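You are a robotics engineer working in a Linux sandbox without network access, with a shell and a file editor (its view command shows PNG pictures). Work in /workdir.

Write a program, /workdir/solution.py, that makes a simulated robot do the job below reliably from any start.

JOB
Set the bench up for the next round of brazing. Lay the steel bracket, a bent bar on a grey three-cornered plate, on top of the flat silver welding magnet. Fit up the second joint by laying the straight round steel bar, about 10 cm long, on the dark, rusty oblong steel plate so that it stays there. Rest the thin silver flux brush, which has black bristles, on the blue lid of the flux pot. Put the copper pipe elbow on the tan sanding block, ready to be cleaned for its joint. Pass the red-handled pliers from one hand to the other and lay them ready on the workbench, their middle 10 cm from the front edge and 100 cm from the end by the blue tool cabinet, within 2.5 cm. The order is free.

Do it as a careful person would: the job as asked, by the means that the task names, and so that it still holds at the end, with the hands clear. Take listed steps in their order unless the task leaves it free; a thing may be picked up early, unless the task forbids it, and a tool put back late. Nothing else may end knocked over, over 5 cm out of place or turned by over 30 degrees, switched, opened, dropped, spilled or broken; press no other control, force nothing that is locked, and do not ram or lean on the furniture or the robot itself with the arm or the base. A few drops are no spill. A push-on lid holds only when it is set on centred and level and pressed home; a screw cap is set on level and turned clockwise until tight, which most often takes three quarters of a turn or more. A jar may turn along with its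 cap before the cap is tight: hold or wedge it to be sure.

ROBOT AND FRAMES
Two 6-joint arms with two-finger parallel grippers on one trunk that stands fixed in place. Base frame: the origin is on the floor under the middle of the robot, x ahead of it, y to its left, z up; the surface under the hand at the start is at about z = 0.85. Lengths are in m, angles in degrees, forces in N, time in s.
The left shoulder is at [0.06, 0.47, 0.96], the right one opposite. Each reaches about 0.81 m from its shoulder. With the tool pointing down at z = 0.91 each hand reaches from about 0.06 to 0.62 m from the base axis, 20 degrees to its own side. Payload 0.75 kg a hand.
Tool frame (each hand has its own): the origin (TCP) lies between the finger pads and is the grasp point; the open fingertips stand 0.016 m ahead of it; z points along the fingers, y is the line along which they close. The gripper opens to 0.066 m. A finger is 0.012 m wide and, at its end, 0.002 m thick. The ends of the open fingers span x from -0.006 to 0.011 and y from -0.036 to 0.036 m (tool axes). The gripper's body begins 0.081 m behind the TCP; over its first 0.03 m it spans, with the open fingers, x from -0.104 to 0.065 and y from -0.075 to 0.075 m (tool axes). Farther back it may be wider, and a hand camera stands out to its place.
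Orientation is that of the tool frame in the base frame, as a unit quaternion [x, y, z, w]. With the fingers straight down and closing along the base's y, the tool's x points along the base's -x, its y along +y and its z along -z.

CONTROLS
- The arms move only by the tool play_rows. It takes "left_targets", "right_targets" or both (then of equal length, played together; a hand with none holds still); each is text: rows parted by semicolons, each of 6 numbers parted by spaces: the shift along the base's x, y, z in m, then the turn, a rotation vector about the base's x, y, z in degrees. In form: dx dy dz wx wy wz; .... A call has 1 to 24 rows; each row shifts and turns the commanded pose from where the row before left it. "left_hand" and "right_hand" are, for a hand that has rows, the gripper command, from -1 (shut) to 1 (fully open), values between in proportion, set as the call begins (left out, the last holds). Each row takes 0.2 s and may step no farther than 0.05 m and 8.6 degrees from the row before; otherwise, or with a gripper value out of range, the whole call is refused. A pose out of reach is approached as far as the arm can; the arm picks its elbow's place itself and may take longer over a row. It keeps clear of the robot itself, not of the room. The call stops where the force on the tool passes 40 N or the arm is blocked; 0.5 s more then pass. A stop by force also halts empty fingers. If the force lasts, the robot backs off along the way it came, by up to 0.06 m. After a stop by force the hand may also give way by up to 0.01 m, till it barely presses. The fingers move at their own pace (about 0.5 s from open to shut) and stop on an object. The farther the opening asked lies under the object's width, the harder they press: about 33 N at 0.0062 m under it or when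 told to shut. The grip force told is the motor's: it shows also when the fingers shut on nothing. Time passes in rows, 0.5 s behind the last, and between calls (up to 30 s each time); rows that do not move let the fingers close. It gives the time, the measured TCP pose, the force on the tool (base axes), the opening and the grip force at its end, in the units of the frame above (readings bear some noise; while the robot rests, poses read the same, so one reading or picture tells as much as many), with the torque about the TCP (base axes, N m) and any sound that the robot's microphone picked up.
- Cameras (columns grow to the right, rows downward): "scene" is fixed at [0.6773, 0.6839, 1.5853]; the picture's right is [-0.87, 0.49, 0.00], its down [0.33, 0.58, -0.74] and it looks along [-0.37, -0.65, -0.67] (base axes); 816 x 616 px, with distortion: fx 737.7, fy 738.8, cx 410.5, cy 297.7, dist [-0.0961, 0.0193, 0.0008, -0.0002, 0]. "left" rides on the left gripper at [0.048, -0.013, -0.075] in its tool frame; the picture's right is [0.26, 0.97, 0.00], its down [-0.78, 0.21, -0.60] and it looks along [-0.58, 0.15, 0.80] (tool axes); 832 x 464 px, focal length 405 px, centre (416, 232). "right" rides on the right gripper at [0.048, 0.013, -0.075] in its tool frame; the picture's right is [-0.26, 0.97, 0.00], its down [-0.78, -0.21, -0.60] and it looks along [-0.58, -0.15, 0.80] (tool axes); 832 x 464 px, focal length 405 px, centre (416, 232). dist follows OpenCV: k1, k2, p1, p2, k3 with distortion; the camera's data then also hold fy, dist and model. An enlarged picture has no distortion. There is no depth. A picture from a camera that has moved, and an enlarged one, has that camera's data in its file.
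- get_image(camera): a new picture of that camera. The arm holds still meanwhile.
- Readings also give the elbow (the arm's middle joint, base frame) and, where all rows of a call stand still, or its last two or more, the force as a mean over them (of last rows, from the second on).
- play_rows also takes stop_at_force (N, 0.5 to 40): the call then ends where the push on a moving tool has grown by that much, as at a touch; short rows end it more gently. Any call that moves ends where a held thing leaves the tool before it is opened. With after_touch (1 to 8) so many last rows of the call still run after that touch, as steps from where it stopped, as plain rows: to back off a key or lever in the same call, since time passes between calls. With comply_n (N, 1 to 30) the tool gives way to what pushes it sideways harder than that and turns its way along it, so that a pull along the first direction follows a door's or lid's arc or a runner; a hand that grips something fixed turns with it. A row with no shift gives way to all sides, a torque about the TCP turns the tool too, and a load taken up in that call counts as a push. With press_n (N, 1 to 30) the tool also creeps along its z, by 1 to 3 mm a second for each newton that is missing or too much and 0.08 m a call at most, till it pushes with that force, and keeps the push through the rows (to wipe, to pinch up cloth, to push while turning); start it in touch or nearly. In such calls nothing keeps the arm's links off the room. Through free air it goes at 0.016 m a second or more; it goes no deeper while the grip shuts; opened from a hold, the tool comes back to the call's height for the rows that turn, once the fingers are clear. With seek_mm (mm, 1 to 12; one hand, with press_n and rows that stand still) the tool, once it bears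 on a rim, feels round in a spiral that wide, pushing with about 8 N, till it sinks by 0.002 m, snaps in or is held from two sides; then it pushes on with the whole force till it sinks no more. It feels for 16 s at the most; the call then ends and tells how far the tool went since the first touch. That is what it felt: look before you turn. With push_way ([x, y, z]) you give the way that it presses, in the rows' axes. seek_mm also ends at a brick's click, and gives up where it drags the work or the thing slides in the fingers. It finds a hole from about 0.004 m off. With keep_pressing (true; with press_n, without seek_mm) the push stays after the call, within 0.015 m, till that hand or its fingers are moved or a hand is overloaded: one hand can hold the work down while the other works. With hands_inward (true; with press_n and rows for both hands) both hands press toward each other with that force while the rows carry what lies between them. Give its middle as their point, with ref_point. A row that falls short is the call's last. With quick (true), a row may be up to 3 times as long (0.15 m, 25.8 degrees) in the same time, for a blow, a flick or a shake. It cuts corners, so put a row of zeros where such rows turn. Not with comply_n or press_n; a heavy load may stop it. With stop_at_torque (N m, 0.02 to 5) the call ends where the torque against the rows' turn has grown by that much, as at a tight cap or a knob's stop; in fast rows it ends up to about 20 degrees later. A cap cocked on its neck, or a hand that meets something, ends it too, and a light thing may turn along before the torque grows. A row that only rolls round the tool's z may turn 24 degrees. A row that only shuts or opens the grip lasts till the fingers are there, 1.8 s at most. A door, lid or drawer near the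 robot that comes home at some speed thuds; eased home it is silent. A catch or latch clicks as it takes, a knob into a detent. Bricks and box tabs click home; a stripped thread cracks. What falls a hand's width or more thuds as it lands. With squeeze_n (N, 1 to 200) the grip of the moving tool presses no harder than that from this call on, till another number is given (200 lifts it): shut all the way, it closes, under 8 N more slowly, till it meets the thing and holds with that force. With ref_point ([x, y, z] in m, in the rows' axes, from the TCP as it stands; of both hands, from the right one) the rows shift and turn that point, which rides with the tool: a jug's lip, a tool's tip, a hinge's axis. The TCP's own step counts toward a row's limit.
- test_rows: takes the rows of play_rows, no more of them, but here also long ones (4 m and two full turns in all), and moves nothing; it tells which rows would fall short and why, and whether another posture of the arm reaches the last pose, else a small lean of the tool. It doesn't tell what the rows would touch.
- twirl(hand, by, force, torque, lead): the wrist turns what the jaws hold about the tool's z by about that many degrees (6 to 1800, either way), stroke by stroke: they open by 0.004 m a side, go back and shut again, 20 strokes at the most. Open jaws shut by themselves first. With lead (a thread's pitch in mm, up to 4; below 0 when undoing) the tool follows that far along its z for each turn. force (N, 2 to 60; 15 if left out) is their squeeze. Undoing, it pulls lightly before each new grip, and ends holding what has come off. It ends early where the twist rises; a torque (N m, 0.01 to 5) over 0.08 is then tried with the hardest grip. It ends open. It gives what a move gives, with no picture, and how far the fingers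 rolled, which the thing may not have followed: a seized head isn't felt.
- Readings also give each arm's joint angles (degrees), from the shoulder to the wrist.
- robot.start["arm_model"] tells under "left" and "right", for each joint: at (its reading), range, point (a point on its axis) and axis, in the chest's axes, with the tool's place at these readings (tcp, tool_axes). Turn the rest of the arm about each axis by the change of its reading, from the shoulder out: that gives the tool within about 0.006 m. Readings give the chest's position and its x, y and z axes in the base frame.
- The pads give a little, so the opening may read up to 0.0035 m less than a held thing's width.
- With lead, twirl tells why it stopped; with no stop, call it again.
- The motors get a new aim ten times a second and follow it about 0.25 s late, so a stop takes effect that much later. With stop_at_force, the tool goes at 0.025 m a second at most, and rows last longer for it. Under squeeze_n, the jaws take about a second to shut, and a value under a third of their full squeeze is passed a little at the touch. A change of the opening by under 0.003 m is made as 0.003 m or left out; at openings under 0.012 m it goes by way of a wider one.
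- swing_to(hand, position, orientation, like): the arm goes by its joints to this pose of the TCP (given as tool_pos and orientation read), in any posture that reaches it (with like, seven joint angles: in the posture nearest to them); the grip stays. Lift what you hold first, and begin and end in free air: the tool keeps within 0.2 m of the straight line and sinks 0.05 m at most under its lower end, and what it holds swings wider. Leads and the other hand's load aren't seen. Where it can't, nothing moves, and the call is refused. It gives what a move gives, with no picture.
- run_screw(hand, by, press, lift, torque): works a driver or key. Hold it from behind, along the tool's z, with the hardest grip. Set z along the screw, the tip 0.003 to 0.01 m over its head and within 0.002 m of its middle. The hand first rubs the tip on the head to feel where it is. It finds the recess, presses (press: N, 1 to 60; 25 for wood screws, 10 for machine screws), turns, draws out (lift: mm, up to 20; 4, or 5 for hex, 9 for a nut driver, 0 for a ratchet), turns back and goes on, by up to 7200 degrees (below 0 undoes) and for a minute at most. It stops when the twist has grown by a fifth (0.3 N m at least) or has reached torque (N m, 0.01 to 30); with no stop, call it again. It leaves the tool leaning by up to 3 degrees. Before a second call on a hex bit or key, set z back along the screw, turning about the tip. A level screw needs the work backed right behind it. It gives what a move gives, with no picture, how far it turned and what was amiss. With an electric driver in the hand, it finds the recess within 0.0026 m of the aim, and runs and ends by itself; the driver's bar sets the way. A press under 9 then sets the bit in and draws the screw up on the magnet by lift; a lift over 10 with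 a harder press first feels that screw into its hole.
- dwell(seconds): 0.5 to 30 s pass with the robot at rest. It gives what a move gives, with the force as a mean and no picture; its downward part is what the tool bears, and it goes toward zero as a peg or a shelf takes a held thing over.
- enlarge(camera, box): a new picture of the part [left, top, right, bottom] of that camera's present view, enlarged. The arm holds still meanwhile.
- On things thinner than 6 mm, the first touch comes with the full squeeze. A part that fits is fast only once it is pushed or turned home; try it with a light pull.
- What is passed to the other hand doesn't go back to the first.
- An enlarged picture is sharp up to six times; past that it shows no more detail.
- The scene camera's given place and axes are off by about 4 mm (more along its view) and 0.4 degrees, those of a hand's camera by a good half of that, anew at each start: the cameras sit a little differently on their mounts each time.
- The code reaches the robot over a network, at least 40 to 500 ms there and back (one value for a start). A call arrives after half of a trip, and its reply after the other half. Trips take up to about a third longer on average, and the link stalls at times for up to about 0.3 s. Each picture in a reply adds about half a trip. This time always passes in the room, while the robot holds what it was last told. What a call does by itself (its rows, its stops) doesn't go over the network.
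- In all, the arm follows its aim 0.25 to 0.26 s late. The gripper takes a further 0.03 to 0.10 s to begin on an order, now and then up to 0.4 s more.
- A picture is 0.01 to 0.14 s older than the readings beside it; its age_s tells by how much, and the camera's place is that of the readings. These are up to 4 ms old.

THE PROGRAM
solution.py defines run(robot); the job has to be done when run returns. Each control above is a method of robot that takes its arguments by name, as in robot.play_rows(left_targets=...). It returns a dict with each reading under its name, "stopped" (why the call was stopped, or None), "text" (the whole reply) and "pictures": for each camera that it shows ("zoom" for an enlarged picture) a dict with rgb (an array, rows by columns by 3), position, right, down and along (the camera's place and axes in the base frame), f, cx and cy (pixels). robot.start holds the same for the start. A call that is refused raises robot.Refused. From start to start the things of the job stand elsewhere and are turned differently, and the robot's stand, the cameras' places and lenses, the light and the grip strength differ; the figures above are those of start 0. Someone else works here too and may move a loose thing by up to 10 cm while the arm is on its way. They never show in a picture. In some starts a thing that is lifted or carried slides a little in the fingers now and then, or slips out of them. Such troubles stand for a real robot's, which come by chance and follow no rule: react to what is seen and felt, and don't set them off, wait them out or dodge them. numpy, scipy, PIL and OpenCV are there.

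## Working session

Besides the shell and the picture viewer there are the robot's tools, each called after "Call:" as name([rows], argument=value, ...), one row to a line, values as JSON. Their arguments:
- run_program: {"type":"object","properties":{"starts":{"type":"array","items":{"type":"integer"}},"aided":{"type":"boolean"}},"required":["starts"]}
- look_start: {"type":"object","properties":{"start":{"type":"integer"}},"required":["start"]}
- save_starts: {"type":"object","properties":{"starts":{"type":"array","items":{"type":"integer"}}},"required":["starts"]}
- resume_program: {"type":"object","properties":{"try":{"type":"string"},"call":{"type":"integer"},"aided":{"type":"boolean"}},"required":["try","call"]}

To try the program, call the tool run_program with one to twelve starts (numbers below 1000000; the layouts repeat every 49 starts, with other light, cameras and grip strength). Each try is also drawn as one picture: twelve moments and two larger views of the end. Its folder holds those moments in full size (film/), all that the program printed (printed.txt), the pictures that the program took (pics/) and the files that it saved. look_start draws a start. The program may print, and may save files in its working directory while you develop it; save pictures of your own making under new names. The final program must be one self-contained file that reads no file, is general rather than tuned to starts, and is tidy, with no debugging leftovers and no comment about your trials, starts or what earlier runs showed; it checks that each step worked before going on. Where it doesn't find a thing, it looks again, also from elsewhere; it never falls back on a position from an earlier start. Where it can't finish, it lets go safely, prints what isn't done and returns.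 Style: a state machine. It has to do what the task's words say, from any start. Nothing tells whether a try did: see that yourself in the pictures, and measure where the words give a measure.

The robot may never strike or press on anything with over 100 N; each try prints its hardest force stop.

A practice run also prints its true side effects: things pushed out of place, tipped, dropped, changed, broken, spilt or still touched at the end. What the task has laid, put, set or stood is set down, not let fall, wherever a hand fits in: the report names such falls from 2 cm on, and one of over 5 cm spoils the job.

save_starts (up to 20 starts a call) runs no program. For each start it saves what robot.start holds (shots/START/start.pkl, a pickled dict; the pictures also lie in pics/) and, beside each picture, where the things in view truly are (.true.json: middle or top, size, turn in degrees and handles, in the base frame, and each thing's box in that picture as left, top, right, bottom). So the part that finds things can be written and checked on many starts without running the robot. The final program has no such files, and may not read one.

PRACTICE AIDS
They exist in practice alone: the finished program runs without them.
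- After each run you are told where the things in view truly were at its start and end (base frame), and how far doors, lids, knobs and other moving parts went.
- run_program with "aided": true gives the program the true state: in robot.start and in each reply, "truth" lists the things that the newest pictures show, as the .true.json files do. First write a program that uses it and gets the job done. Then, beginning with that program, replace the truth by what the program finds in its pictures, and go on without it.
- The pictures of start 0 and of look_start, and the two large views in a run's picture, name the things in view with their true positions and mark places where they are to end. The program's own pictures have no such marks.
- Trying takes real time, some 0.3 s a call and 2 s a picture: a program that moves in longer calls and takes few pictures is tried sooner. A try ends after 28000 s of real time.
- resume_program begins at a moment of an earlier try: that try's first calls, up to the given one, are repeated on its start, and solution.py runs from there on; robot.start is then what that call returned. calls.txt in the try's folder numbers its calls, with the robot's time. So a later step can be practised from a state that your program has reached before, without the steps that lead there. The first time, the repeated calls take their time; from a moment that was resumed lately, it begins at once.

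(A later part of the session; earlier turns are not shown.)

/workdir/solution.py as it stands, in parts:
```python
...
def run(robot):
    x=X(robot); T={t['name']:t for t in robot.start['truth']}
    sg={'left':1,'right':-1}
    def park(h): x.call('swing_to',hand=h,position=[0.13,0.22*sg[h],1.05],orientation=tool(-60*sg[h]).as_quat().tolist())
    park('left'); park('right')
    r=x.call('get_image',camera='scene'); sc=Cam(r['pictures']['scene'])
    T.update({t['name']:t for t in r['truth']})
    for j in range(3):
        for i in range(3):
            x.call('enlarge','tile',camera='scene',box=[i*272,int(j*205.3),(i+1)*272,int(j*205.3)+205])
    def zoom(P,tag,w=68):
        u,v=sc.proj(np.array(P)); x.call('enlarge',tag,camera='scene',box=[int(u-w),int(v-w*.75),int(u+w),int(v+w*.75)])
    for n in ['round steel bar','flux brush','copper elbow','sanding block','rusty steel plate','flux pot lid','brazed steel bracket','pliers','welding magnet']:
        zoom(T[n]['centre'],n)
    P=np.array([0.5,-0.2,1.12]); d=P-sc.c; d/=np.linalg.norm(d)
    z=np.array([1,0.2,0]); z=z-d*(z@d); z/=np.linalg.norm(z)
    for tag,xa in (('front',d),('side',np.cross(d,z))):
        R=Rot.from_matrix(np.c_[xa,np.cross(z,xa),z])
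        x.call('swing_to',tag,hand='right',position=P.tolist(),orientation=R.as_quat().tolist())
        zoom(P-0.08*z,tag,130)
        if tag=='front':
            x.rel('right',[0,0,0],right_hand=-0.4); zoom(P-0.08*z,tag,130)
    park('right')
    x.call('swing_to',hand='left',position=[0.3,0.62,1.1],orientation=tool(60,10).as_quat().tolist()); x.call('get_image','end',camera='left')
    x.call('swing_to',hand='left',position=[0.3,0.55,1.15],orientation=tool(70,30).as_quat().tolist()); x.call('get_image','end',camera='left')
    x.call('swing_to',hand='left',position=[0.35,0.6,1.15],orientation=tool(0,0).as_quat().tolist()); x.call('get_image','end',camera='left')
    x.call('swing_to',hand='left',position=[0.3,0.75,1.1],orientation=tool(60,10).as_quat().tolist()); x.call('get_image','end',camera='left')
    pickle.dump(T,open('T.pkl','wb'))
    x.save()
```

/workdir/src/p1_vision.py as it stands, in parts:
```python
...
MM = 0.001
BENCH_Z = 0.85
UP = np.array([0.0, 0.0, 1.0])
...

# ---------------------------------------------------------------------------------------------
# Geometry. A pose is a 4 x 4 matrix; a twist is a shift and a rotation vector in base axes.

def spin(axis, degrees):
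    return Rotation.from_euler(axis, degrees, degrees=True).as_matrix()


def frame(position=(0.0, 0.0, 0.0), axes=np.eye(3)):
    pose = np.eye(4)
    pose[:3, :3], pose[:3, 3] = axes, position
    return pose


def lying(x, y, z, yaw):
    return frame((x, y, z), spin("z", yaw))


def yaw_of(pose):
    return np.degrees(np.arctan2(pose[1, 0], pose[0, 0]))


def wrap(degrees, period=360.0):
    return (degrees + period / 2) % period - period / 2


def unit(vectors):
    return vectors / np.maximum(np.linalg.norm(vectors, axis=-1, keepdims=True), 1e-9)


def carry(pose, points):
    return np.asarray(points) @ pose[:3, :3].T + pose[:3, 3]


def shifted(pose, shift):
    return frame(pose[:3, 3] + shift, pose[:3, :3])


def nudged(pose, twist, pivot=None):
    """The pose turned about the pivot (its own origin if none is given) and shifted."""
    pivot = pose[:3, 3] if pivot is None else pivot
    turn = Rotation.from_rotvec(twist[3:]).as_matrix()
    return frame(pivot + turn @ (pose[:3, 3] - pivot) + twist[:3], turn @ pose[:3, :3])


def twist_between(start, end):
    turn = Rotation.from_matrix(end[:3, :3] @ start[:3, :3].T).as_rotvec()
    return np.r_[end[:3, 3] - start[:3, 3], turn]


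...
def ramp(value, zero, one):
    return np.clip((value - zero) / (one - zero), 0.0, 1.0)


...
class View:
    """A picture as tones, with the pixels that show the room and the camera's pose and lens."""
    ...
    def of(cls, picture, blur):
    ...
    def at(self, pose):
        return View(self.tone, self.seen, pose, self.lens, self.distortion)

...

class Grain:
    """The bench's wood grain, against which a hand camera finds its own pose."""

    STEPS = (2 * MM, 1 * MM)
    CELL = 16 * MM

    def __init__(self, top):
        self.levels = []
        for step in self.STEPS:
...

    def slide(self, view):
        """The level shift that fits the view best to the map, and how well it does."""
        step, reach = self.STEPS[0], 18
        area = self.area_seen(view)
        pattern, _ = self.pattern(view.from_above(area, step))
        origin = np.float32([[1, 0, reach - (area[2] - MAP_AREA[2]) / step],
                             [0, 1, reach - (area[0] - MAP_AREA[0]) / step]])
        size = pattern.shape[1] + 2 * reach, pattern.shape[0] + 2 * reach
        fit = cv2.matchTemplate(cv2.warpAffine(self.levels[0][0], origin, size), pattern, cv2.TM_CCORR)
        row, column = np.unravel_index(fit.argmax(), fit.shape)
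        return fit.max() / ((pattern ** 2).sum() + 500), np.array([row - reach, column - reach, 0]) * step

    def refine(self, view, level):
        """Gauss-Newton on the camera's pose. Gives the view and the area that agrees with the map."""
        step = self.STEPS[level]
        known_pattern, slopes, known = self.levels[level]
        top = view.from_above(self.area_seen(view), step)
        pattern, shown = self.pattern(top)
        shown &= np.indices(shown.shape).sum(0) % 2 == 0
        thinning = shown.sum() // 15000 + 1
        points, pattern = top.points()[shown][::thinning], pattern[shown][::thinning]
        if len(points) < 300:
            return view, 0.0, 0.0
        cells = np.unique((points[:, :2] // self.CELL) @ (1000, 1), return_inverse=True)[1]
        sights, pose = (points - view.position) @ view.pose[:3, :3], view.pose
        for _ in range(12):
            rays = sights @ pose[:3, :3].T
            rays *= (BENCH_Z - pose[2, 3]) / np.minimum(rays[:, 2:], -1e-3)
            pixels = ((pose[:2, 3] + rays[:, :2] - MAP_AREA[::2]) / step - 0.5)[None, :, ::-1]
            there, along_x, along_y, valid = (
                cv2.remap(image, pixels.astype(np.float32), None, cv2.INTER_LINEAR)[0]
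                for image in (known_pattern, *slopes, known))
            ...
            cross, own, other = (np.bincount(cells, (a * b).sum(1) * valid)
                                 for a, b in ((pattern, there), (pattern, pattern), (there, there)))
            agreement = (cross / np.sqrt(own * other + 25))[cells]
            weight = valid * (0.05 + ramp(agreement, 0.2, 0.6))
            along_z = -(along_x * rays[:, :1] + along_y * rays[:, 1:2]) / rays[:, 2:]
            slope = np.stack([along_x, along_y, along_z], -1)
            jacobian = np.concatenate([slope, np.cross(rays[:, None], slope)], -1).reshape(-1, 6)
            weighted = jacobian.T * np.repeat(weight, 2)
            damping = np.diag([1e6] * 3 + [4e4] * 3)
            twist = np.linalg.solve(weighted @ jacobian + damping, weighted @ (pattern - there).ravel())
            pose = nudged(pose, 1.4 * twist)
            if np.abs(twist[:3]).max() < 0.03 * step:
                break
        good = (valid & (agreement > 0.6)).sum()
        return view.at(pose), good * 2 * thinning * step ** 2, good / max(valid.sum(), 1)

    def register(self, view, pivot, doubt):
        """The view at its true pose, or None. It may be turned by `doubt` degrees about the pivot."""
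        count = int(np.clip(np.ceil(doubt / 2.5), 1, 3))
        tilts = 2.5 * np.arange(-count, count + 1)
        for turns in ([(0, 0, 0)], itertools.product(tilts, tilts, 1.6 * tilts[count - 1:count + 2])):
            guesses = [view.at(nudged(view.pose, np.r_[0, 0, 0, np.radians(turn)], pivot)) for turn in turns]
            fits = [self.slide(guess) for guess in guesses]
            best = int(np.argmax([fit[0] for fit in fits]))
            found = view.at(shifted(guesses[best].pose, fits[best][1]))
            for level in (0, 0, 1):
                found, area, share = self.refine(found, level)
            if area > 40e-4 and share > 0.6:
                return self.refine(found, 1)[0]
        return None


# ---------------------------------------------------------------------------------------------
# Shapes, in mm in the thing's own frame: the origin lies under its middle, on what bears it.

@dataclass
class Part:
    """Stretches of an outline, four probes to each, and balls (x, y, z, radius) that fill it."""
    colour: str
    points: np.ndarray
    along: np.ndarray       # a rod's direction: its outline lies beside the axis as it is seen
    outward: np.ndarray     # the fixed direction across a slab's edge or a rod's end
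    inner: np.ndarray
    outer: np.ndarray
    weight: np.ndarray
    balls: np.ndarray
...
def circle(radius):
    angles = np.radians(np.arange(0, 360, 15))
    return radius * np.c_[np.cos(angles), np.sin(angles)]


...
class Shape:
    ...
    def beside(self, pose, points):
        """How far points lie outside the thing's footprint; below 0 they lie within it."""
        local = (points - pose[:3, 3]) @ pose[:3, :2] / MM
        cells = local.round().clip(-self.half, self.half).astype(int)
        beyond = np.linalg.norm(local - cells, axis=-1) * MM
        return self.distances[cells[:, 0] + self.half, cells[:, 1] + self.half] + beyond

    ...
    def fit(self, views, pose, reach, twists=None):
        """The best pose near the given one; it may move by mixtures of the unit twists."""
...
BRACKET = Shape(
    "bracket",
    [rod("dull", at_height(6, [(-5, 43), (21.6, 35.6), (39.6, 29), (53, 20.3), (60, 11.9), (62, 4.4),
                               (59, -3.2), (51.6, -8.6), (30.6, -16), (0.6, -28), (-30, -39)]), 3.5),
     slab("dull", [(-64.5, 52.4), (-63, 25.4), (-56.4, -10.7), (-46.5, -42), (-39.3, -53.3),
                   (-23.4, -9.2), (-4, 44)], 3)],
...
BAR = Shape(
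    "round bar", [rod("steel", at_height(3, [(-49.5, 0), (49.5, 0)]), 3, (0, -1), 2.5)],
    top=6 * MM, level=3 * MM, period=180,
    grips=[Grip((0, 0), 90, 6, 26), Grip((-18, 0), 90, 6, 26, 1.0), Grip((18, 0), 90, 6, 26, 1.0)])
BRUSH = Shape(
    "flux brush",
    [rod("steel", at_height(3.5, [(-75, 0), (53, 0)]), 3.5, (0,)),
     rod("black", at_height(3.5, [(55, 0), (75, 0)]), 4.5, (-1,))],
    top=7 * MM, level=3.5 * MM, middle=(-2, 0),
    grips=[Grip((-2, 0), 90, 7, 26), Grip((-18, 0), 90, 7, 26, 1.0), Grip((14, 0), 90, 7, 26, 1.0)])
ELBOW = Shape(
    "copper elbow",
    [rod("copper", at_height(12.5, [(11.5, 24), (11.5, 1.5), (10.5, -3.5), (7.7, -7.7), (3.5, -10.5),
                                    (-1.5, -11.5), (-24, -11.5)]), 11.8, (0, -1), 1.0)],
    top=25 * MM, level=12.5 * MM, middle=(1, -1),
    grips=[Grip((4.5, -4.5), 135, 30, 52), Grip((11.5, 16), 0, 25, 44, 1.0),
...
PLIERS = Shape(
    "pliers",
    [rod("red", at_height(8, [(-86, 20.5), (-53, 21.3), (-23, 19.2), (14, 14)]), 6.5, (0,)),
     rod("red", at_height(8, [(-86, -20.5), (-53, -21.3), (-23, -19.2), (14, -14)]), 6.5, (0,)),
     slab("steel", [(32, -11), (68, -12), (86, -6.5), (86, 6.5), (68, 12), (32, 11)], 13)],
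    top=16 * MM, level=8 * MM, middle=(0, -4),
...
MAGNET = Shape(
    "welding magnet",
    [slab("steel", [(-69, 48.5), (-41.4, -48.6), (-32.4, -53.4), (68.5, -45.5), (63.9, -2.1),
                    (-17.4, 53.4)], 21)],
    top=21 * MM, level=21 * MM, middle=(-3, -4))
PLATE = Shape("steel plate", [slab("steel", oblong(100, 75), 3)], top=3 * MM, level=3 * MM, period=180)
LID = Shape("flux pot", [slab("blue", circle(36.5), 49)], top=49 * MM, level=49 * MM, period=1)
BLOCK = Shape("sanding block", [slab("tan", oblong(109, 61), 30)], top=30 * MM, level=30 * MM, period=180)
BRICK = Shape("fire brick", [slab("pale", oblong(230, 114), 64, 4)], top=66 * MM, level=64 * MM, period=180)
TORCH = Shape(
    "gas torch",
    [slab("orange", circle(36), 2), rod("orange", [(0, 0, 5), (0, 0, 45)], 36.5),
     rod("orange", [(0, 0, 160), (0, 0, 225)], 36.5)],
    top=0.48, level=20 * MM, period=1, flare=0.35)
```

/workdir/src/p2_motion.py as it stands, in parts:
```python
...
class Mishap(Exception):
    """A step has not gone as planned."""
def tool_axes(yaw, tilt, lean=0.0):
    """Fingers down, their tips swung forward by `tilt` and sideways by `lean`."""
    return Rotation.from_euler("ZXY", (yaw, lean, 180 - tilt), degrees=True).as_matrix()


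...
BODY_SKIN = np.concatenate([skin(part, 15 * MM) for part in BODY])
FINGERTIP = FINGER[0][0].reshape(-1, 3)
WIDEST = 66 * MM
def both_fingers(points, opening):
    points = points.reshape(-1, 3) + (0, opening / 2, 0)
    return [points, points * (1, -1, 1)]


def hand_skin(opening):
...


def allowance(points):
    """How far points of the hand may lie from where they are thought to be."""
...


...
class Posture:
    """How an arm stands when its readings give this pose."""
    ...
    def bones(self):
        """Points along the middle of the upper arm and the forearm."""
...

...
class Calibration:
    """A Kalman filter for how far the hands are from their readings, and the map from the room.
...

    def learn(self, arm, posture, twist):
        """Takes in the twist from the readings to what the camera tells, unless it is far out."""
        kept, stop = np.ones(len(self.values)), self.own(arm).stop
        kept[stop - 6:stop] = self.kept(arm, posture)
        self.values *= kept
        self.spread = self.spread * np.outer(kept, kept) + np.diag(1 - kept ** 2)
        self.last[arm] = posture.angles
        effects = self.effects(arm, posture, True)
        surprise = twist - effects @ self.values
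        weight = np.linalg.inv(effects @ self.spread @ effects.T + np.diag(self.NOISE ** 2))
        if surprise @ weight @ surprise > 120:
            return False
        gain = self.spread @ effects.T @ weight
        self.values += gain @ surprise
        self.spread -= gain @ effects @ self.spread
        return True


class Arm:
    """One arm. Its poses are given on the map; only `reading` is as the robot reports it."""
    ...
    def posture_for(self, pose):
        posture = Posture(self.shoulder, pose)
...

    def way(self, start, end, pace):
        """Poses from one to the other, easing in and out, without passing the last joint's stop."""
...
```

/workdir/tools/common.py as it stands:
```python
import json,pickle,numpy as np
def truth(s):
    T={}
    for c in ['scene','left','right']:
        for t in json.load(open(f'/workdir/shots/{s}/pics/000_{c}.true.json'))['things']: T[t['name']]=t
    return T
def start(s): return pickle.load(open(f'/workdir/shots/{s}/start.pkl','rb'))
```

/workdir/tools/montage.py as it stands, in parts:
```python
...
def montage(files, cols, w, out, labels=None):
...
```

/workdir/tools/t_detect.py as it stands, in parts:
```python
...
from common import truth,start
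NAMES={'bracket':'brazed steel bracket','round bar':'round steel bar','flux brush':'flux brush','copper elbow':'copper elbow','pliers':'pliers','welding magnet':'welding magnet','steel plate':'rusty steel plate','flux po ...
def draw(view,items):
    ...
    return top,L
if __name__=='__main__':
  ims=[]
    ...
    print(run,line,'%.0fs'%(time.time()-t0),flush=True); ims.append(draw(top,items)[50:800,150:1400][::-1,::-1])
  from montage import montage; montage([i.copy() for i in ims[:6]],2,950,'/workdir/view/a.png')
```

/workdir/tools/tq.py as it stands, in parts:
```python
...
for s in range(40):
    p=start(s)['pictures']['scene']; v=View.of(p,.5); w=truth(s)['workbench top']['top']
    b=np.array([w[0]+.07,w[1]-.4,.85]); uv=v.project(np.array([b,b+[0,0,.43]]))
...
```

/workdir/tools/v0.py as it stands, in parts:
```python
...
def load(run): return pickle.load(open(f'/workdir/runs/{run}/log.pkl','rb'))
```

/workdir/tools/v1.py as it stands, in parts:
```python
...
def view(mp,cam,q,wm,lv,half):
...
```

```bash
cd /workdir; python3 - <<'E'
src=open('/workdir/src/p1_vision.py').read()+open('/workdir/src/p2_motion.py').read()
exec(src)
import pickle
for run in ('006_start0','006_start16'):
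    L=pickle.load(open(f'/workdir/runs/{run}/log.pkl','rb'))
    R=dict(L[0][2]); cal=Calibration(np.array(R['pictures']['scene']['position'])); arms={h:Arm(None,h,R,cal) for h in('left','right')}
    for h,a in arms.items(): print(h,'start',(a.mount[:3,3]*1000).round(1))
    c=0
    for n,k,r in L[1:]:
        if 'left_tool_pos' in r: R.update(r)
        if n.startswith('get_image') and k['camera']!='scene':
            a=arms[k['camera']]; m=np.linalg.inv(a.reading)@View.of(r['pictures'][a.side],1).pose; c+=1
            if c%3==0: print(a.side,(m[:3,3]*1000).round(1),np.degrees(twist_between(a.mount,m)[3:]).round(2),list(r.keys()) if c==3 else '')
M=[]
for s in range(40):
    R=pickle.load(open(f'shots/{s}/start.pkl','rb')); cal=Calibration(np.zeros(3)); a=Arm(None,'left',R,cal)
    g=cv2.GaussianBlur(R['pictures']['left']['rgb'].astype(np.float32),(0,0),.8).max(2)
    M.append(a.mount[:3,3]*1000)
print(np.mean(M,0),np.std(M,0))
E
```

```text
left start [ 49.1 -12.7 -74.4]
right start [ 47.8  12.8 -75.4]
left [ 48.7 -13.  -74.1] [ 0.1  -0.04 -0.01] ['stopped', 'text', 'taken', 'truth', 'pictures']
left [ 48.5 -11.4 -73.7] [-0.    0.06  0.03] 
left [ 49.2 -12.9 -74.4] [ 0.04 -0.    0.  ] 
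left [ 49.  -11.7 -73.6] [ 0.05  0.06 -0.03] 
right [ 48.2  12.4 -75.6] [-0.04  0.01 -0.08] 
right [ 48.4  13.1 -74.9] [-0.01 -0.12 -0.07] 
left start [ 46.5 -12.5 -74.4]
right start [ 47.4  12.7 -74.8]
left [ 46.4 -11.6 -74.3] [ 0.02 -0.13  0.08] ['stopped', 'text', 'taken', 'truth', 'pictures']
left [ 46.7 -11.9 -74.4] [0.1  0.01 0.04] 
left [ 47.7 -11.9 -74. ] [ 0.13 -0.03  0.05] 
left [ 47.6 -11.3 -74.1] [ 0.01 -0.11  0.01] 
right [ 47.1  13.4 -75.1] [-0.04  0.08  0.27] 
right [ 47.6  12.8 -73.9] [-0.11  0.15  0.01] 
[ 47.66896428 -12.88164235 -74.32304494] [0.88918924 0.77943111 0.20299172]
```

```bash
cd /workdir; python3 - <<'E'
s=open('src/p1_vision.py').read()
a=s.index('    def refine(self, view, level):'); b=s.index('# ---------------------------------------------------------------------------------------------\n# Shapes')
print(s[s.index('    def slide(self'):a+200])
E
```

```text
    def slide(self, view):
        """The level shift that fits the view best to the map, and how well it does."""
        step, reach = self.STEPS[0], 18
        area = self.area_seen(view)
        pattern, _ = self.pattern(view.from_above(area, step))
        origin = np.float32([[1, 0, reach - (area[2] - MAP_AREA[2]) / step],
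                             [0, 1, reach - (area[0] - MAP_AREA[0]) / step]])
        size = pattern.shape[1] + 2 * reach, pattern.shape[0] + 2 * reach
        fit = cv2.matchTemplate(cv2.warpAffine(self.levels[0][0], origin, size), pattern, cv2.TM_CCORR)
        row, column = np.unravel_index(fit.argmax(), fit.shape)
        return fit.max() / ((pattern ** 2).sum() + 500), np.array([row - reach, column - reach, 0]) * step

    def refine(self, view, level):
        """Gauss-Newton on the camera's pose. Gives the view and the area that agrees with the map."""
        step = self.STEPS[level]
        known_pattern, slopes
```

```bash
cd /workdir; python3 - <<'E'
s=open('src/p1_vision.py').read()
s=s.replace('''        """Gauss-Newton on the camera's pose. Gives the view and the area that agrees with the map."""''','''        """Gauss-Newton on the camera's pose."""''')
s=s.replace("            return view, 0.0, 0.0\n","            return Fix(view, 0.0, 0.0, None)\n")
s=s.replace('''            damping = np.diag([1e6] * 3 + [4e4] * 3)
            twist = np.linalg.solve(weighted @ jacobian + damping, weighted @ (pattern - there).ravel())
''','''            firmness = weighted @ jacobian + np.diag([1e6] * 3 + [4e4] * 3)
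            twist = np.linalg.solve(firmness, weighted @ (pattern - there).ravel())
''')
s=s.replace('''        return view.at(pose), good * 2 * thinning * step ** 2, good / max(valid.sum(), 1)
''','''        return Fix(view.at(pose), good * 2 * thinning * step ** 2, good / max(valid.sum(), 1),
                   100 * np.linalg.inv(firmness))
''')
a=s.index('    def register(self, view, pivot, doubt):'); b=s.index('# ---------------------------------------------------------------------------------------------\n# Shapes')
s=s[:a]+'''    def register(self, view, pivot, doubt):
        """A fix for the view, or None. It may be turned by `doubt` degrees about the pivot."""
        count = int(np.clip(np.ceil(doubt / 2.5), 1, 3))
        tilts = 2.5 * np.arange(-count, count + 1)
        for turns in ([(0, 0, 0)], itertools.product(tilts, tilts, 1.6 * tilts[count - 1:count + 2])):
            guesses = [view.at(nudged(view.pose, np.r_[0, 0, 0, np.radians(turn)], pivot)) for turn in turns]
            fits = [self.slide(guess) for guess in guesses]
            best = int(np.argmax([fit[0] for fit in fits]))
            fix = self.refine(view.at(shifted(guesses[best].pose, fits[best][1])), 0)
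            for level in (0, 1, 1):
                fix = self.refine(fix.view, level)
            if fix.area > 30e-4 and fix.share > 0.55:
                return fix
        return None


'''+s[b:]
s=s.replace('''class Grain:''','''@dataclass
class Fix:
    """A view at its true pose, how much of it agrees with the map, and the pose's covariance."""
    view: View
    area: float
    share: float
    spread: np.ndarray


class Grain:''')
open('src/p1_vision.py','w').write(s)

s=open('src/p2_motion.py').read()
s=s.replace('''    def learn(self, arm, posture, twist):
        """Takes in the twist from the readings to what the camera tells, unless it is far out."""
''','''    def learn(self, arm, camera, fix):
        """Takes in how a fix differs from the camera's pose as read, unless it is far out."""
        posture = arm.posture
        twist = twist_between(posture.pose, fix.view.pose @ np.linalg.inv(camera) @ posture.pose)
        lever = np.eye(6)
        lever[:3, 3:] = np.cross(np.eye(3), posture.pose[:3, 3] - camera[:3, 3]).T
        noise = lever @ fix.spread @ lever.T + np.diag(self.NOISE ** 2)
''')
s=s.replace("effects.T + np.diag(self.NOISE ** 2))\n        if surprise","effects.T + noise)\n        if surprise")
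open('src/p2_motion.py','w').write(s)
E
cat > src/p3_plan.py <<'E'


# ---------------------------------------------------------------------------------------------
# The bench as it is known, and plans for the hands.

SUPPORTS = {BRACKET: MAGNET, BAR: PLATE, ELBOW: BLOCK, PLIERS: None, BRUSH: LID}     # in order of work
SEARCH_ORDER = (LID, BLOCK, PLIERS, MAGNET, BRICK, TORCH, PLATE, BRACKET, ELBOW, BRUSH, BAR)
FROM_FRONT, FROM_END = 0.10, 1.00           # where the pliers are laid
HOVER = 35 * MM


@dataclass
class Grasp:
    arm: Arm
    shape: Shape
    grip: Grip
    opening: float
    hold: np.ndarray        # the tool's pose in the thing's frame
    cost: float


@dataclass
class Plan:
    grasp: Grasp
    place: np.ndarray       # the thing's pose at the end
    cost: float
    taker: Grasp = None     # the other hand's grasp and the thing's pose while it is passed
    meeting: np.ndarray = None


def cheapest(options, rate):
    """The best of (least cost, option) pairs and its cost, with what `rate` adds to that."""
    best, least = None, np.inf
    for cost, option in sorted(options, key=lambda pair: pair[0]):
        if cost >= least:
            break
        cost += rate(option)
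        if cost < least:
            best, least = option, cost
    return best, least


def crowding(gap, wanted):
    """The cost of having less room than is wanted."""
    return np.inf if gap < -3 * MM else 10 * ramp(gap, wanted, -3 * MM) ** 2


def turn_between(first, second):
    return np.degrees(np.linalg.norm(twist_between(first, second)[3:]))


def backed(pose, distance):
    return shifted(pose, -distance * pose[:3, 2])


class Planner:
    def __init__(self, arms):
        self.arms = arms
        self.things = {}        # shape: pose on the map
        self.goal = None        # of the pliers

    def middle(self, shape):
        return carry(self.things[shape], shape.middle)

    def target(self, shape):
        """Where the thing's middle is to lie, or None if that is not known."""
        support = SUPPORTS[shape]
        if support is None:
            return self.goal
        return self.middle(support) + support.top * UP if support in self.things else None

    def gap(self, points, margins, skip=()):
        """The least distance of points, less their margins, from the things on the bench."""
        low, high = points.min(0) - 0.09, points.max(0) + 0.09
        gaps = [(shape.gaps(pose, points) - margins).min() for shape, pose in self.things.items()
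                if shape not in skip and pose[2, 3] + shape.top > low[2]
                and (np.abs(pose[:2, 3].clip(low[:2], high[:2]) - pose[:2, 3]) < shape.radius).all()]
        return min(gaps, default=0.04)

    def room(self, posture, pose, opening, skip=(), load=None):
        """The gap between an arm with its load and what stands about."""
        hand = hand_skin(opening)
        points, margins = carry(pose, hand), allowance(hand)
        gap = min((points[:, 2] - margins)[-len(BODY_SKIN):].min() - BENCH_Z, self.gap(points, margins, skip),
                  self.gap(posture.bones(), 0.05, skip))
        if load:
            balls = load.shape.balls[::2]
            points = carry(pose @ np.linalg.inv(load.hold), balls[:, :3])
            gap = min(gap, self.gap(points, balls[:, 3] + 3 * MM, skip))
        return gap

    def rate(self, arm, pose, opening, wanted, skip=(), load=None):
        """The cost of having a hand at a pose."""
        if Posture(arm.shoulder, pose).span > 0.63:
            return np.inf
        posture = arm.posture_for(pose)
        strain = posture.strain()
        if strain == np.inf:
            return strain
        return strain + crowding(self.room(posture, pose, opening, skip, load), wanted)

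    def rate_contact(self, grasp, where, skip):
        """The cost of holding a thing where it lies, and of hovering over that."""
        pose = where @ grasp.hold
        cost = self.rate(grasp.arm, pose, grasp.opening, 14 * MM, skip)
        if cost < np.inf:
            cost += 0.5 * grasp.arm.posture_for(shifted(pose, HOVER * UP)).strain()
        return cost

    def grasps(self, shape, arm):
        """All ways to take a thing with the fingertips down on what bears it."""
        leans = (0, -10, 10) if shape is not PLIERS else (0,)
        for grip, flip, tilt, lean, narrow in itertools.product(
                shape.grips, (-90, 90), (0, 12, -12, 24, -24, 34, -34, 43), leans, (0, 1)):
            axes = tool_axes(grip.closing + flip, tilt, lean)
            opening = (grip.opening - narrow * 0.4 * (grip.opening - grip.width)) * MM
            height = -(np.concatenate(both_fingers(FINGERTIP, grip.width * MM)) @ axes[2]).min()
            pad = np.r_[np.multiply(grip.point, MM), shape.level]
            hold = frame(pad + axes[:, 2] * (height - pad[2]) / axes[2, 2], axes)
            hand = hand_skin(opening)
            gap = (shape.gaps(np.eye(4), carry(hold, hand)) - allowance(hand)).min()
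            cost = grip.cost + (tilt / 28) ** 2 + 0.6 * abs(lean) + 1.5 * narrow + 0.5 * crowding(gap, 4 * MM)
            if cost < np.inf:
                yield Grasp(arm, shape, grip, opening, hold, cost)

    def places(self, shape):
        """The poses in which a thing may end, with their costs."""
        support, places = SUPPORTS[shape], []
        for yaw in range(0, 360, 10):
            axes = spin("z", yaw + (yaw_of(self.things[support]) if support else 0))
            place = frame(self.target(shape) - axes @ shape.middle, axes)
            points, radii = carry(place, shape.balls[:, :3]), shape.balls[:, 3]
            cost = crowding(self.gap(points, radii + 3 * MM, (shape, support)), 20 * MM)
            if support:
                overhang = support.beside(self.things[support], points) + radii + 6 * MM
                cost += 600 * np.maximum(overhang, 0).mean() * (support is not LID)
                cost += 2 * ramp(self.gap(points * (1, 1, 0), radii, (shape, support)), 15 * MM, 0)
            places.append((cost, place))
        return places

    def place_for(self, grasp, start, places):
        """The best place for a thing that is held so and comes from the pose `start`."""
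        shape, support = grasp.shape, SUPPORTS[grasp.shape]
        options = []
        for cost, place in places:
            if support:
                tips = carry(place, [np.r_[np.multiply(grasp.grip.point, MM), 0]])
                cost += 3 * ramp(support.beside(self.things[support], tips)[0], -12 * MM, 0)
            options.append((cost + turn_between(start, place) / 120, place))
        return cheapest(options, lambda place: self.rate_contact(grasp, place, (shape, support)))

    def plan(self, shape, arms):
        """The best way to take a thing to its place with one of these arms, or None."""
        start, places, ends = self.things[shape], self.places(shape), {}

        def rate(grasp):
            cost = self.rate_contact(grasp, start, (shape,))
            if cost < np.inf:
                ends[id(grasp)], more = self.place_for(grasp, start, places)
                cost += more
            return cost

        near = [arm for arm in arms if np.linalg.norm(self.target(shape) - arm.shoulder) < 0.85]
        grasp, cost = cheapest([(grasp.cost, grasp) for arm in near for grasp in self.grasps(shape, arm)], rate)
        return grasp and Plan(grasp, ends[id(grasp)], cost)

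    def plan_passing(self, shape):
        """The best way for one hand to pick a thing up and for the other to lay it down, or None."""
        start, places, pairs = self.things[shape], self.places(shape), []
        for giver, taker in itertools.permutations(self.arms):
            picks = [(grasp.cost + self.rate_contact(grasp, start, (shape,)), grasp)
                     for grasp in self.grasps(shape, giver)]
            picks = [pick for pick in picks if pick[0] < np.inf]
            for grasp in self.grasps(shape, taker) if picks else ():
                place, cost = self.place_for(grasp, np.eye(4), places)
                pairs += [(first + grasp.cost + cost, Plan(pick, place, 0, grasp)) for first, pick in picks
                          if np.linalg.norm(np.subtract(pick.grip.point, grasp.grip.point)) > 60]

        def rate(plan):
            cost = crowding(self.between_hands(plan.grasp, plan.taker), 22 * MM)
            if cost < np.inf:
                plan.meeting, more = self.meeting_for(plan)
                cost += more
            return cost

        plan, cost = cheapest(pairs, rate)
        if plan:
            plan.cost = cost / 2
        return plan

    @staticmethod
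    def between_hands(giver, taker):
        """The least gap between two hands while the one comes and the other goes."""
        hand = hand_skin(WIDEST)
        first, second = (np.concatenate([carry(backed(grasp.hold, step), hand) for step in steps])
                         for grasp, steps in ((giver, (0, 0.03)), (taker, (0,))))
        coming = cKDTree(first[:len(hand)]).query(carry(backed(taker.hold, 0.03), hand))[0].min()
        return min(cKDTree(first).query(second)[0].min(), coming) - 12 * MM

    def meeting_for(self, plan):
        """A pose for the thing, low over the bench, at which both hands can hold it."""
        shape = plan.grasp.shape

        def rate(meeting):
            cost = 0.0
            for grasp, load in ((plan.taker, None), (plan.grasp, plan.grasp)):
                pose = meeting @ grasp.hold
                if cost < np.inf:
                    cost += self.rate(grasp.arm, pose, WIDEST, 25 * MM, (shape,), load)
                if cost < np.inf:
                    cost += 0.5 * grasp.arm.posture_for(backed(pose, 0.06)).strain()
            return cost

        options = [(15 * height + 3 * np.hypot(x, y) + abs(turn) / 90,
                    frame(self.goal + (x, y, height), spin("z", turn) @ plan.place[:3, :3]))
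                   for x, y, height, turn in itertools.product(
                       (0.0, 0.04), (0.0, 0.05, 0.10, 0.15), (0.045, 0.07, 0.10), (0, -20, 20, -45, 45))]
        return cheapest(options, rate)

    def viewpoint(self, arm, point, like, opening, load=None):
        """A pose, turned much like the given one, from which the hand's camera sees a point."""
        yaw = np.degrees(np.arctan2(-like[0, 1], like[1, 1]))
        tilt = np.degrees(np.arctan2(-like[2, 0], -like[2, 2]))
        outward = wrap(np.degrees(arm.posture_for(like).heading) - yaw)
        options = []
        for share, lean, slant, distance in itertools.product(
                (0, 0.5, 1), {0, 12, 24, round(tilt)}, (26, 36, 46), (0.20, 0.17, 0.24)):
            axes = tool_axes(yaw + share * outward, lean)
            ray = axes @ spin("y", -slant) @ unit(np.array([0, -5 * arm.mount[1, 3], 1]))
            pose = frame(point - distance * ray - axes @ arm.mount[:3, 3], axes)
            if pose[2, 3] > point[2] + 0.055:
                options.append((share * abs(outward) / 40 + abs(lean - tilt) / 25 + abs(distance - 0.2) * 15
                                + max(lean + slant - 30, 0) / 10, pose))
        return cheapest(options, lambda pose: self.rate(arm, pose, opening, 30 * MM, (), load))[0]

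    def route(self, arm, goal, load):
        """Poses by way of which the hand goes to a goal, as low as is clear of everything."""
        start, opening = arm.pose, arm.width

        def within_reach(pose, height):
            pose = shifted(pose, max(height - pose[2, 3], 0) * UP)
            posture = arm.posture_for(pose)
            inward = unit((arm.shoulder - posture.wrist) * (1, 1, 0))
            return shifted(pose, 1.3 * max(posture.span - 0.588, 0) * inward)

        def rate(corners):
            cost = 0.0
            for first, second in zip([start] + corners, corners):
                poses = arm.way(first, second, (0.025, 12))
                for before, pose in zip(poses, poses[1:]):
                    posture = arm.posture_for(pose)
                    length = np.linalg.norm(twist_between(before, pose) * np.repeat([1, 0.1], 3))
                    gap = self.room(posture, pose, opening, (), load)
                    cost += length * (25 * crowding(max(gap, -3 * MM), 25 * MM) + 1e4 * max(-gap, 0)
                                      + min(posture.strain(), 300) / 3)
            return cost

        options, lowest = [], min(start[2, 3], goal[2, 3])
        for rise in np.arange(0, max(1.10 - lowest, 0.01), 0.025):
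            up, over = within_reach(start, lowest + rise), within_reach(goal, lowest + rise)
            half = arm.way(up, over, (0.01, 2))
            half = half[len(half) // 2]
            drawn_in = shifted(half, (min(0.36 - half[0, 3], 0.10), 0, 0))
            options += [(6 * rise, [up, over, goal]), (6 * rise + 2, [up, drawn_in, over, goal])]
        corners, cost = cheapest(options, rate)
        if cost > 40:
            raise Mishap(f"no clear way for the {arm.side} hand")
        return [second for first, second in zip([start] + corners, corners)
                if np.abs(twist_between(first, second)).max() > 1e-4]
E
cat > build.sh <<'E'
#!/bin/sh
# build.sh [dev]: joins the parts into solution.py
cd /workdir; cat src/p1_vision.py src/p2_motion.py src/p3_plan.py src/p4_job.py > solution.py
[ "$1" = dev ] && cat src/dev.py >> solution.py
cat src/p1_vision.py src/p2_motion.py src/p3_plan.py src/p4_job.py > tools/sol.py
python3 -c "import ast;ast.parse(open('/workdir/solution.py').read())"; wc -l solution.py
E
chmod +x build.sh; touch src/p4_job.py
cat src/p1_vision.py src/p2_motion.py src/p3_plan.py > tools/sol.py
cat > tools/t_plan.py <<'E'
import sys,time,pickle
from sol import *
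from common import truth,start
NAMES={'bracket':'brazed steel bracket','round bar':'round steel bar','flux brush':'flux brush','copper elbow':'copper elbow','pliers':'pliers','welding magnet':'welding magnet','steel plate':'rusty steel plate','flux pot':'flux pot lid','sanding block':'sanding block','fire brick':'fire brick','gas torch':'gas cylinder'}
def desc(g,where):
    p=where@g.hold; return '%s g%d t%d l%d o%d r%d'%(g.arm.side[0],g.shape.grips.index(g.grip),round(np.degrees(np.arctan2(-p[2,0],-p[2,2]))),round(np.degrees(np.arcsin(p[2,1]))),g.opening*1000,g.arm.posture_for(p).angles[5])
def world(s):
    R=start(s); T=truth(s); w=T['workbench top']['top']; T['gas cylinder']=dict(centre=[w[0]+.07,w[1]-.4],yaw=0)
    cal=Calibration(np.array(R['pictures']['scene']['position'])); arms=[Arm(None,h,R,cal) for h in('left','right')]
    P=Planner(arms); P.goal=np.array([w[0]-.3,w[1]-.1,.85])
    for sh in SEARCH_ORDER:
        t=T.get(NAMES[sh.name])
        if t: P.things[sh]=lying(*t['centre'][:2],.85,t['yaw'])
    if PLIERS in P.things: P.things[PLIERS][1,3]+=.008
    return P,arms
if __name__=='__main__':
  for s in map(int,sys.argv[1:]):
    P,arms=world(s); line=''; t0=time.time()
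    for sh in SUPPORTS:
        if sh not in P.things or P.target(sh) is None: line+=' | ?'; continue
        pl=P.plan(sh,arms) if sh is not PLIERS else P.plan_passing(sh)
        if not pl: line+=f' | {sh.name[-4:]} NONE'; continue
        line+=f' | {sh.name[-4:]} {pl.cost:.1f} '+desc(pl.grasp,P.things[sh])
        if pl.taker: line+=' > '+desc(pl.taker,pl.place)+' h%.0f d%.0f'%((pl.meeting[2,3]-.85)*1000,P.between_hands(pl.grasp,pl.taker)*1000)
        P.things[sh]=pl.place
    print(s,line,'%.0fs'%(time.time()-t0),flush=True)
E
cd tools; timeout 550 python3 t_plan.py 0 1 2 3 4 5
```

```text
0  | cket 1.7 r g0 t-12 l0 o24 r112 |  bar 0.4 l g0 t0 l0 o26 r29 | lbow 5.9 l g0 t24 l0 o52 r-10 | iers 1.8 r g0 t-24 l0 o66 r-139 > l g2 t-34 l0 o50 r-133 h45 d24 | rush 0.1 l g0 t0 l0 o26 r40 3s
1  | cket 2.7 r g0 t0 l0 o24 r-70 |  bar 0.0 l g0 t0 l0 o26 r75 | lbow 2.2 l g1 t12 l0 o44 r-16 | iers 1.9 r g2 t-12 l0 o50 r13 > l g1 t-34 l0 o66 r144 h45 d23 | rush 0.1 l g0 t0 l0 o26 r-10 3s
2  | cket 3.6 r g0 t0 l0 o24 r-58 |  bar 0.3 l g0 t0 l0 o26 r-13 | lbow 1.2 l g2 t12 l0 o44 r-45 | iers 1.7 r g2 t-12 l0 o50 r33 > l g1 t-34 l0 o66 r116 h45 d23 | rush 0.0 l g0 t0 l0 o26 r28 3s
3  | cket 2.2 r g0 t0 l0 o24 r-138 |  bar 0.4 l g0 t0 l0 o26 r-42 | lbow 6.2 l g0 t34 l0 o52 r11 | iers 2.7 r g2 t-12 l0 o50 r-2 > l g1 t43 l0 o66 r-24 h45 d31 | rush 0.0 r g0 t0 l0 o26 r-72 2s
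4  | cket 2.5 r g0 t0 l0 o24 r-5 |  bar 0.0 l g0 t0 l0 o26 r52 | lbow 5.9 r g1 t24 l0 o36 r72 | iers 1.9 r g2 t-12 l0 o50 r13 > l g1 t-34 l0 o66 r145 h45 d23 | rush 0.1 r g0 t0 l0 o26 r-7 3s
5  | cket 1.6 r g0 t0 l0 o24 r-13 |  bar 0.3 l g0 t0 l0 o26 r-20 | lbow 1.4 l g2 t12 l0 o44 r27 | iers 1.9 r g2 t-12 l0 o50 r17 > l g1 t-34 l0 o66 r145 h45 d23 | rush 0.2 l g0 t0 l0 o26 r-30 2s
```

```bash
cd /workdir/tools; timeout 550 python3 t_plan.py $(seq 6 39) > /tmp/plan.txt; awk '{print}' /tmp/plan.txt | python3 -c "
import sys,re
for l in sys.stdin:
    parts=l.strip().split('|'); bad=[p for p in parts[1:] if 'NONE' in p or '?' in p or float(p.split()[1])>5 or ('iers' in p and float(p.split()[1])>3)]
    if bad: print(parts[0],'|'.join(bad))
"
```

```text
6    cket 7.2 r g1 t43 l0 o26 r-127 | lbow 5.4 l g1 t34 l0 o44 r-42 
7    ? | iers NONE 
9    iers 3.3 r g1 t24 l0 o66 r0 > l g2 t-34 l0 o50 r-142 h45 d23 
10    cket 5.2 r g0 t34 l0 o24 r105 
12    lbow NONE | iers 3.2 r g0 t-24 l0 o66 r-158 > l g2 t43 l0 o50 r19 h45 d39 
13    cket 5.4 r g0 t43 l0 o24 r-126 | lbow 5.1 l g2 t43 l0 o44 r49 
16    lbow 5.8 l g1 t24 l0 o44 r-127 
17    lbow 7.2 l g0 t34 l0 o52 r-58 
19    lbow 5.8 l g0 t34 l0 o52 r90 
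20    lbow NONE 
25    lbow 5.8 l g0 t34 l0 o52 r112 
27    cket 5.8 r g0 t43 l0 o24 r92 | lbow 5.8 l g2 t43 l0 o44 r93 
28    lbow 6.3 l g0 t43 l0 o52 r102 | iers 3.3 r g1 t24 l0 o66 r10 > l g2 t-34 l0 o50 r151 h45 d23 
30    lbow 18.2 l g1 t43 l-10 o44 r-47 | iers 4.5 r g0 t-12 l0 o66 r-156 > l g2 t43 l0 o50 r51 h45 d14 
31    cket 5.6 r g0 t-34 l0 o24 r-2 
32    lbow 13.3 l g0 t43 l0 o52 r76 
36    iers 3.5 r g1 t24 l0 o66 r4 > l g2 t-34 l0 o50 r131 h45 d23 
38    cket 6.4 r g1 t34 l0 o26 r-56 | lbow 5.6 l g1 t34 l0 o44 r10 
39    cket 8.1 r g0 t34 l0 o24 r-88 | lbow 7.6 l g1 t43 l0 o44 r86 
```

```bash
cd /workdir/tools; cat > tq.py <<'E'
from t_plan import *
from montage import montage
ims=[]
for s in (7,12,20,30,32,39):
    P,arms=world(s)
    im=np.full((700,1100,3),255,np.uint8)
    px=lambda p:(int((.55-p[1])*1000),int((.85-p[0])*1000))
    for sh,pose in P.things.items():
        for b in np.c_[carry(pose,sh.balls[:,:3]),sh.balls[:,3]]: cv2.circle(im,px(b),max(1,int(b[3]*1000)),(120,120,120) if sh not in SUPPORTS else (0,0,200),-1)
    for a in arms:
        for r in (.58,.72): cv2.circle(im,px(a.shoulder),int(r*1000),(0,150,0),1)
    cv2.circle(im,px(P.goal),6,(255,0,0),-1); cv2.putText(im,str(s),(30,60),0,2,(0,0,0),3); ims.append(im)
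montage(ims,3,640,'/workdir/view/a.png')
E
python3 tq.py
```

```text
(no output)
```

View /workdir/view/a.png

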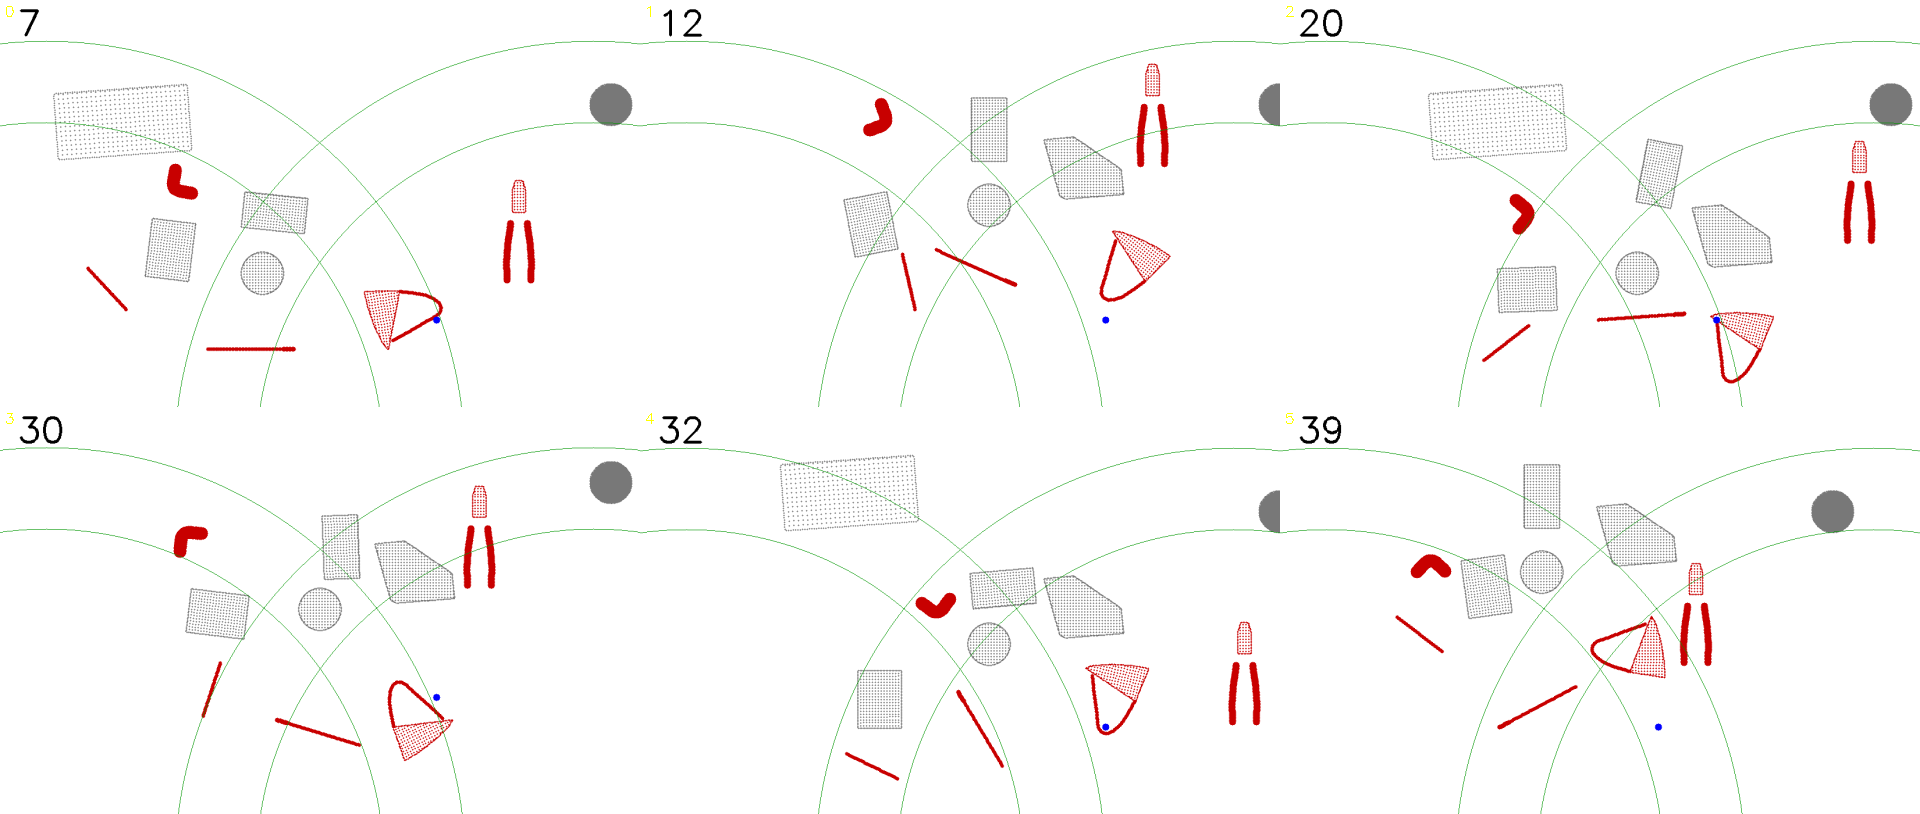

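```bash
cd /workdir/tools; cat > tq.py <<'E'
from t_plan import *
D={}
for s in range(40):
    P,arms=world(s)
    for sh,pose in P.things.items():
        d=[np.hypot(*(pose[:2,3]-a.shoulder[:2])) for a in arms]
        D.setdefault(sh.name,[]).append((round(float(min(d)),3),s,'lr'[int(np.argmin(d))]))
for k,v in D.items(): print(k,sorted(v)[-5:],sorted(v)[0])
E
python3 tq.py
```

```text
flux pot [(0.62, 13, 'l'), (0.624, 27, 'l'), (0.627, 39, 'l'), (0.628, 15, 'r'), (0.645, 30, 'l')] (0.485, 2, 'l')
sanding block [(0.708, 31, 'l'), (0.708, 38, 'l'), (0.728, 13, 'l'), (0.732, 27, 'l'), (0.736, 39, 'l')] (0.552, 2, 'l')
pliers [(0.641, 38, 'r'), (0.656, 27, 'r'), (0.687, 31, 'r'), (0.692, 13, 'r'), (0.718, 6, 'r')] (0.234, 3, 'r')
welding magnet [(0.675, 38, 'r'), (0.693, 13, 'r'), (0.697, 27, 'r'), (0.7, 39, 'r'), (0.726, 6, 'r')] (0.437, 16, 'r')
gas torch [(0.66, 25, 'r'), (0.661, 9, 'r'), (0.661, 28, 'r'), (0.661, 30, 'r'), (0.671, 6, 'r')] (0.61, 2, 'r')
steel plate [(0.513, 12, 'l'), (0.524, 30, 'l'), (0.528, 17, 'l'), (0.554, 39, 'l'), (0.563, 16, 'l')] (0.325, 34, 'l')
bracket [(0.51, 6, 'r'), (0.519, 23, 'r'), (0.521, 10, 'r'), (0.537, 35, 'r'), (0.567, 39, 'r')] (0.286, 16, 'r')
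copper elbow [(0.631, 38, 'l'), (0.633, 8, 'l'), (0.66, 35, 'l'), (0.673, 12, 'l'), (0.689, 13, 'l')] (0.455, 33, 'l')
flux brush [(0.52, 30, 'l'), (0.523, 25, 'l'), (0.54, 9, 'l'), (0.552, 12, 'r'), (0.601, 27, 'r')] (0.377, 31, 'l')
round bar [(0.455, 37, 'l'), (0.489, 12, 'l'), (0.519, 28, 'l'), (0.526, 27, 'l'), (0.537, 13, 'l')] (0.192, 2, 'l')
fire brick [(0.674, 37, 'l'), (0.681, 9, 'l'), (0.682, 11, 'l'), (0.685, 28, 'l'), (0.7, 32, 'l')] (0.593, 2, 'l')
```

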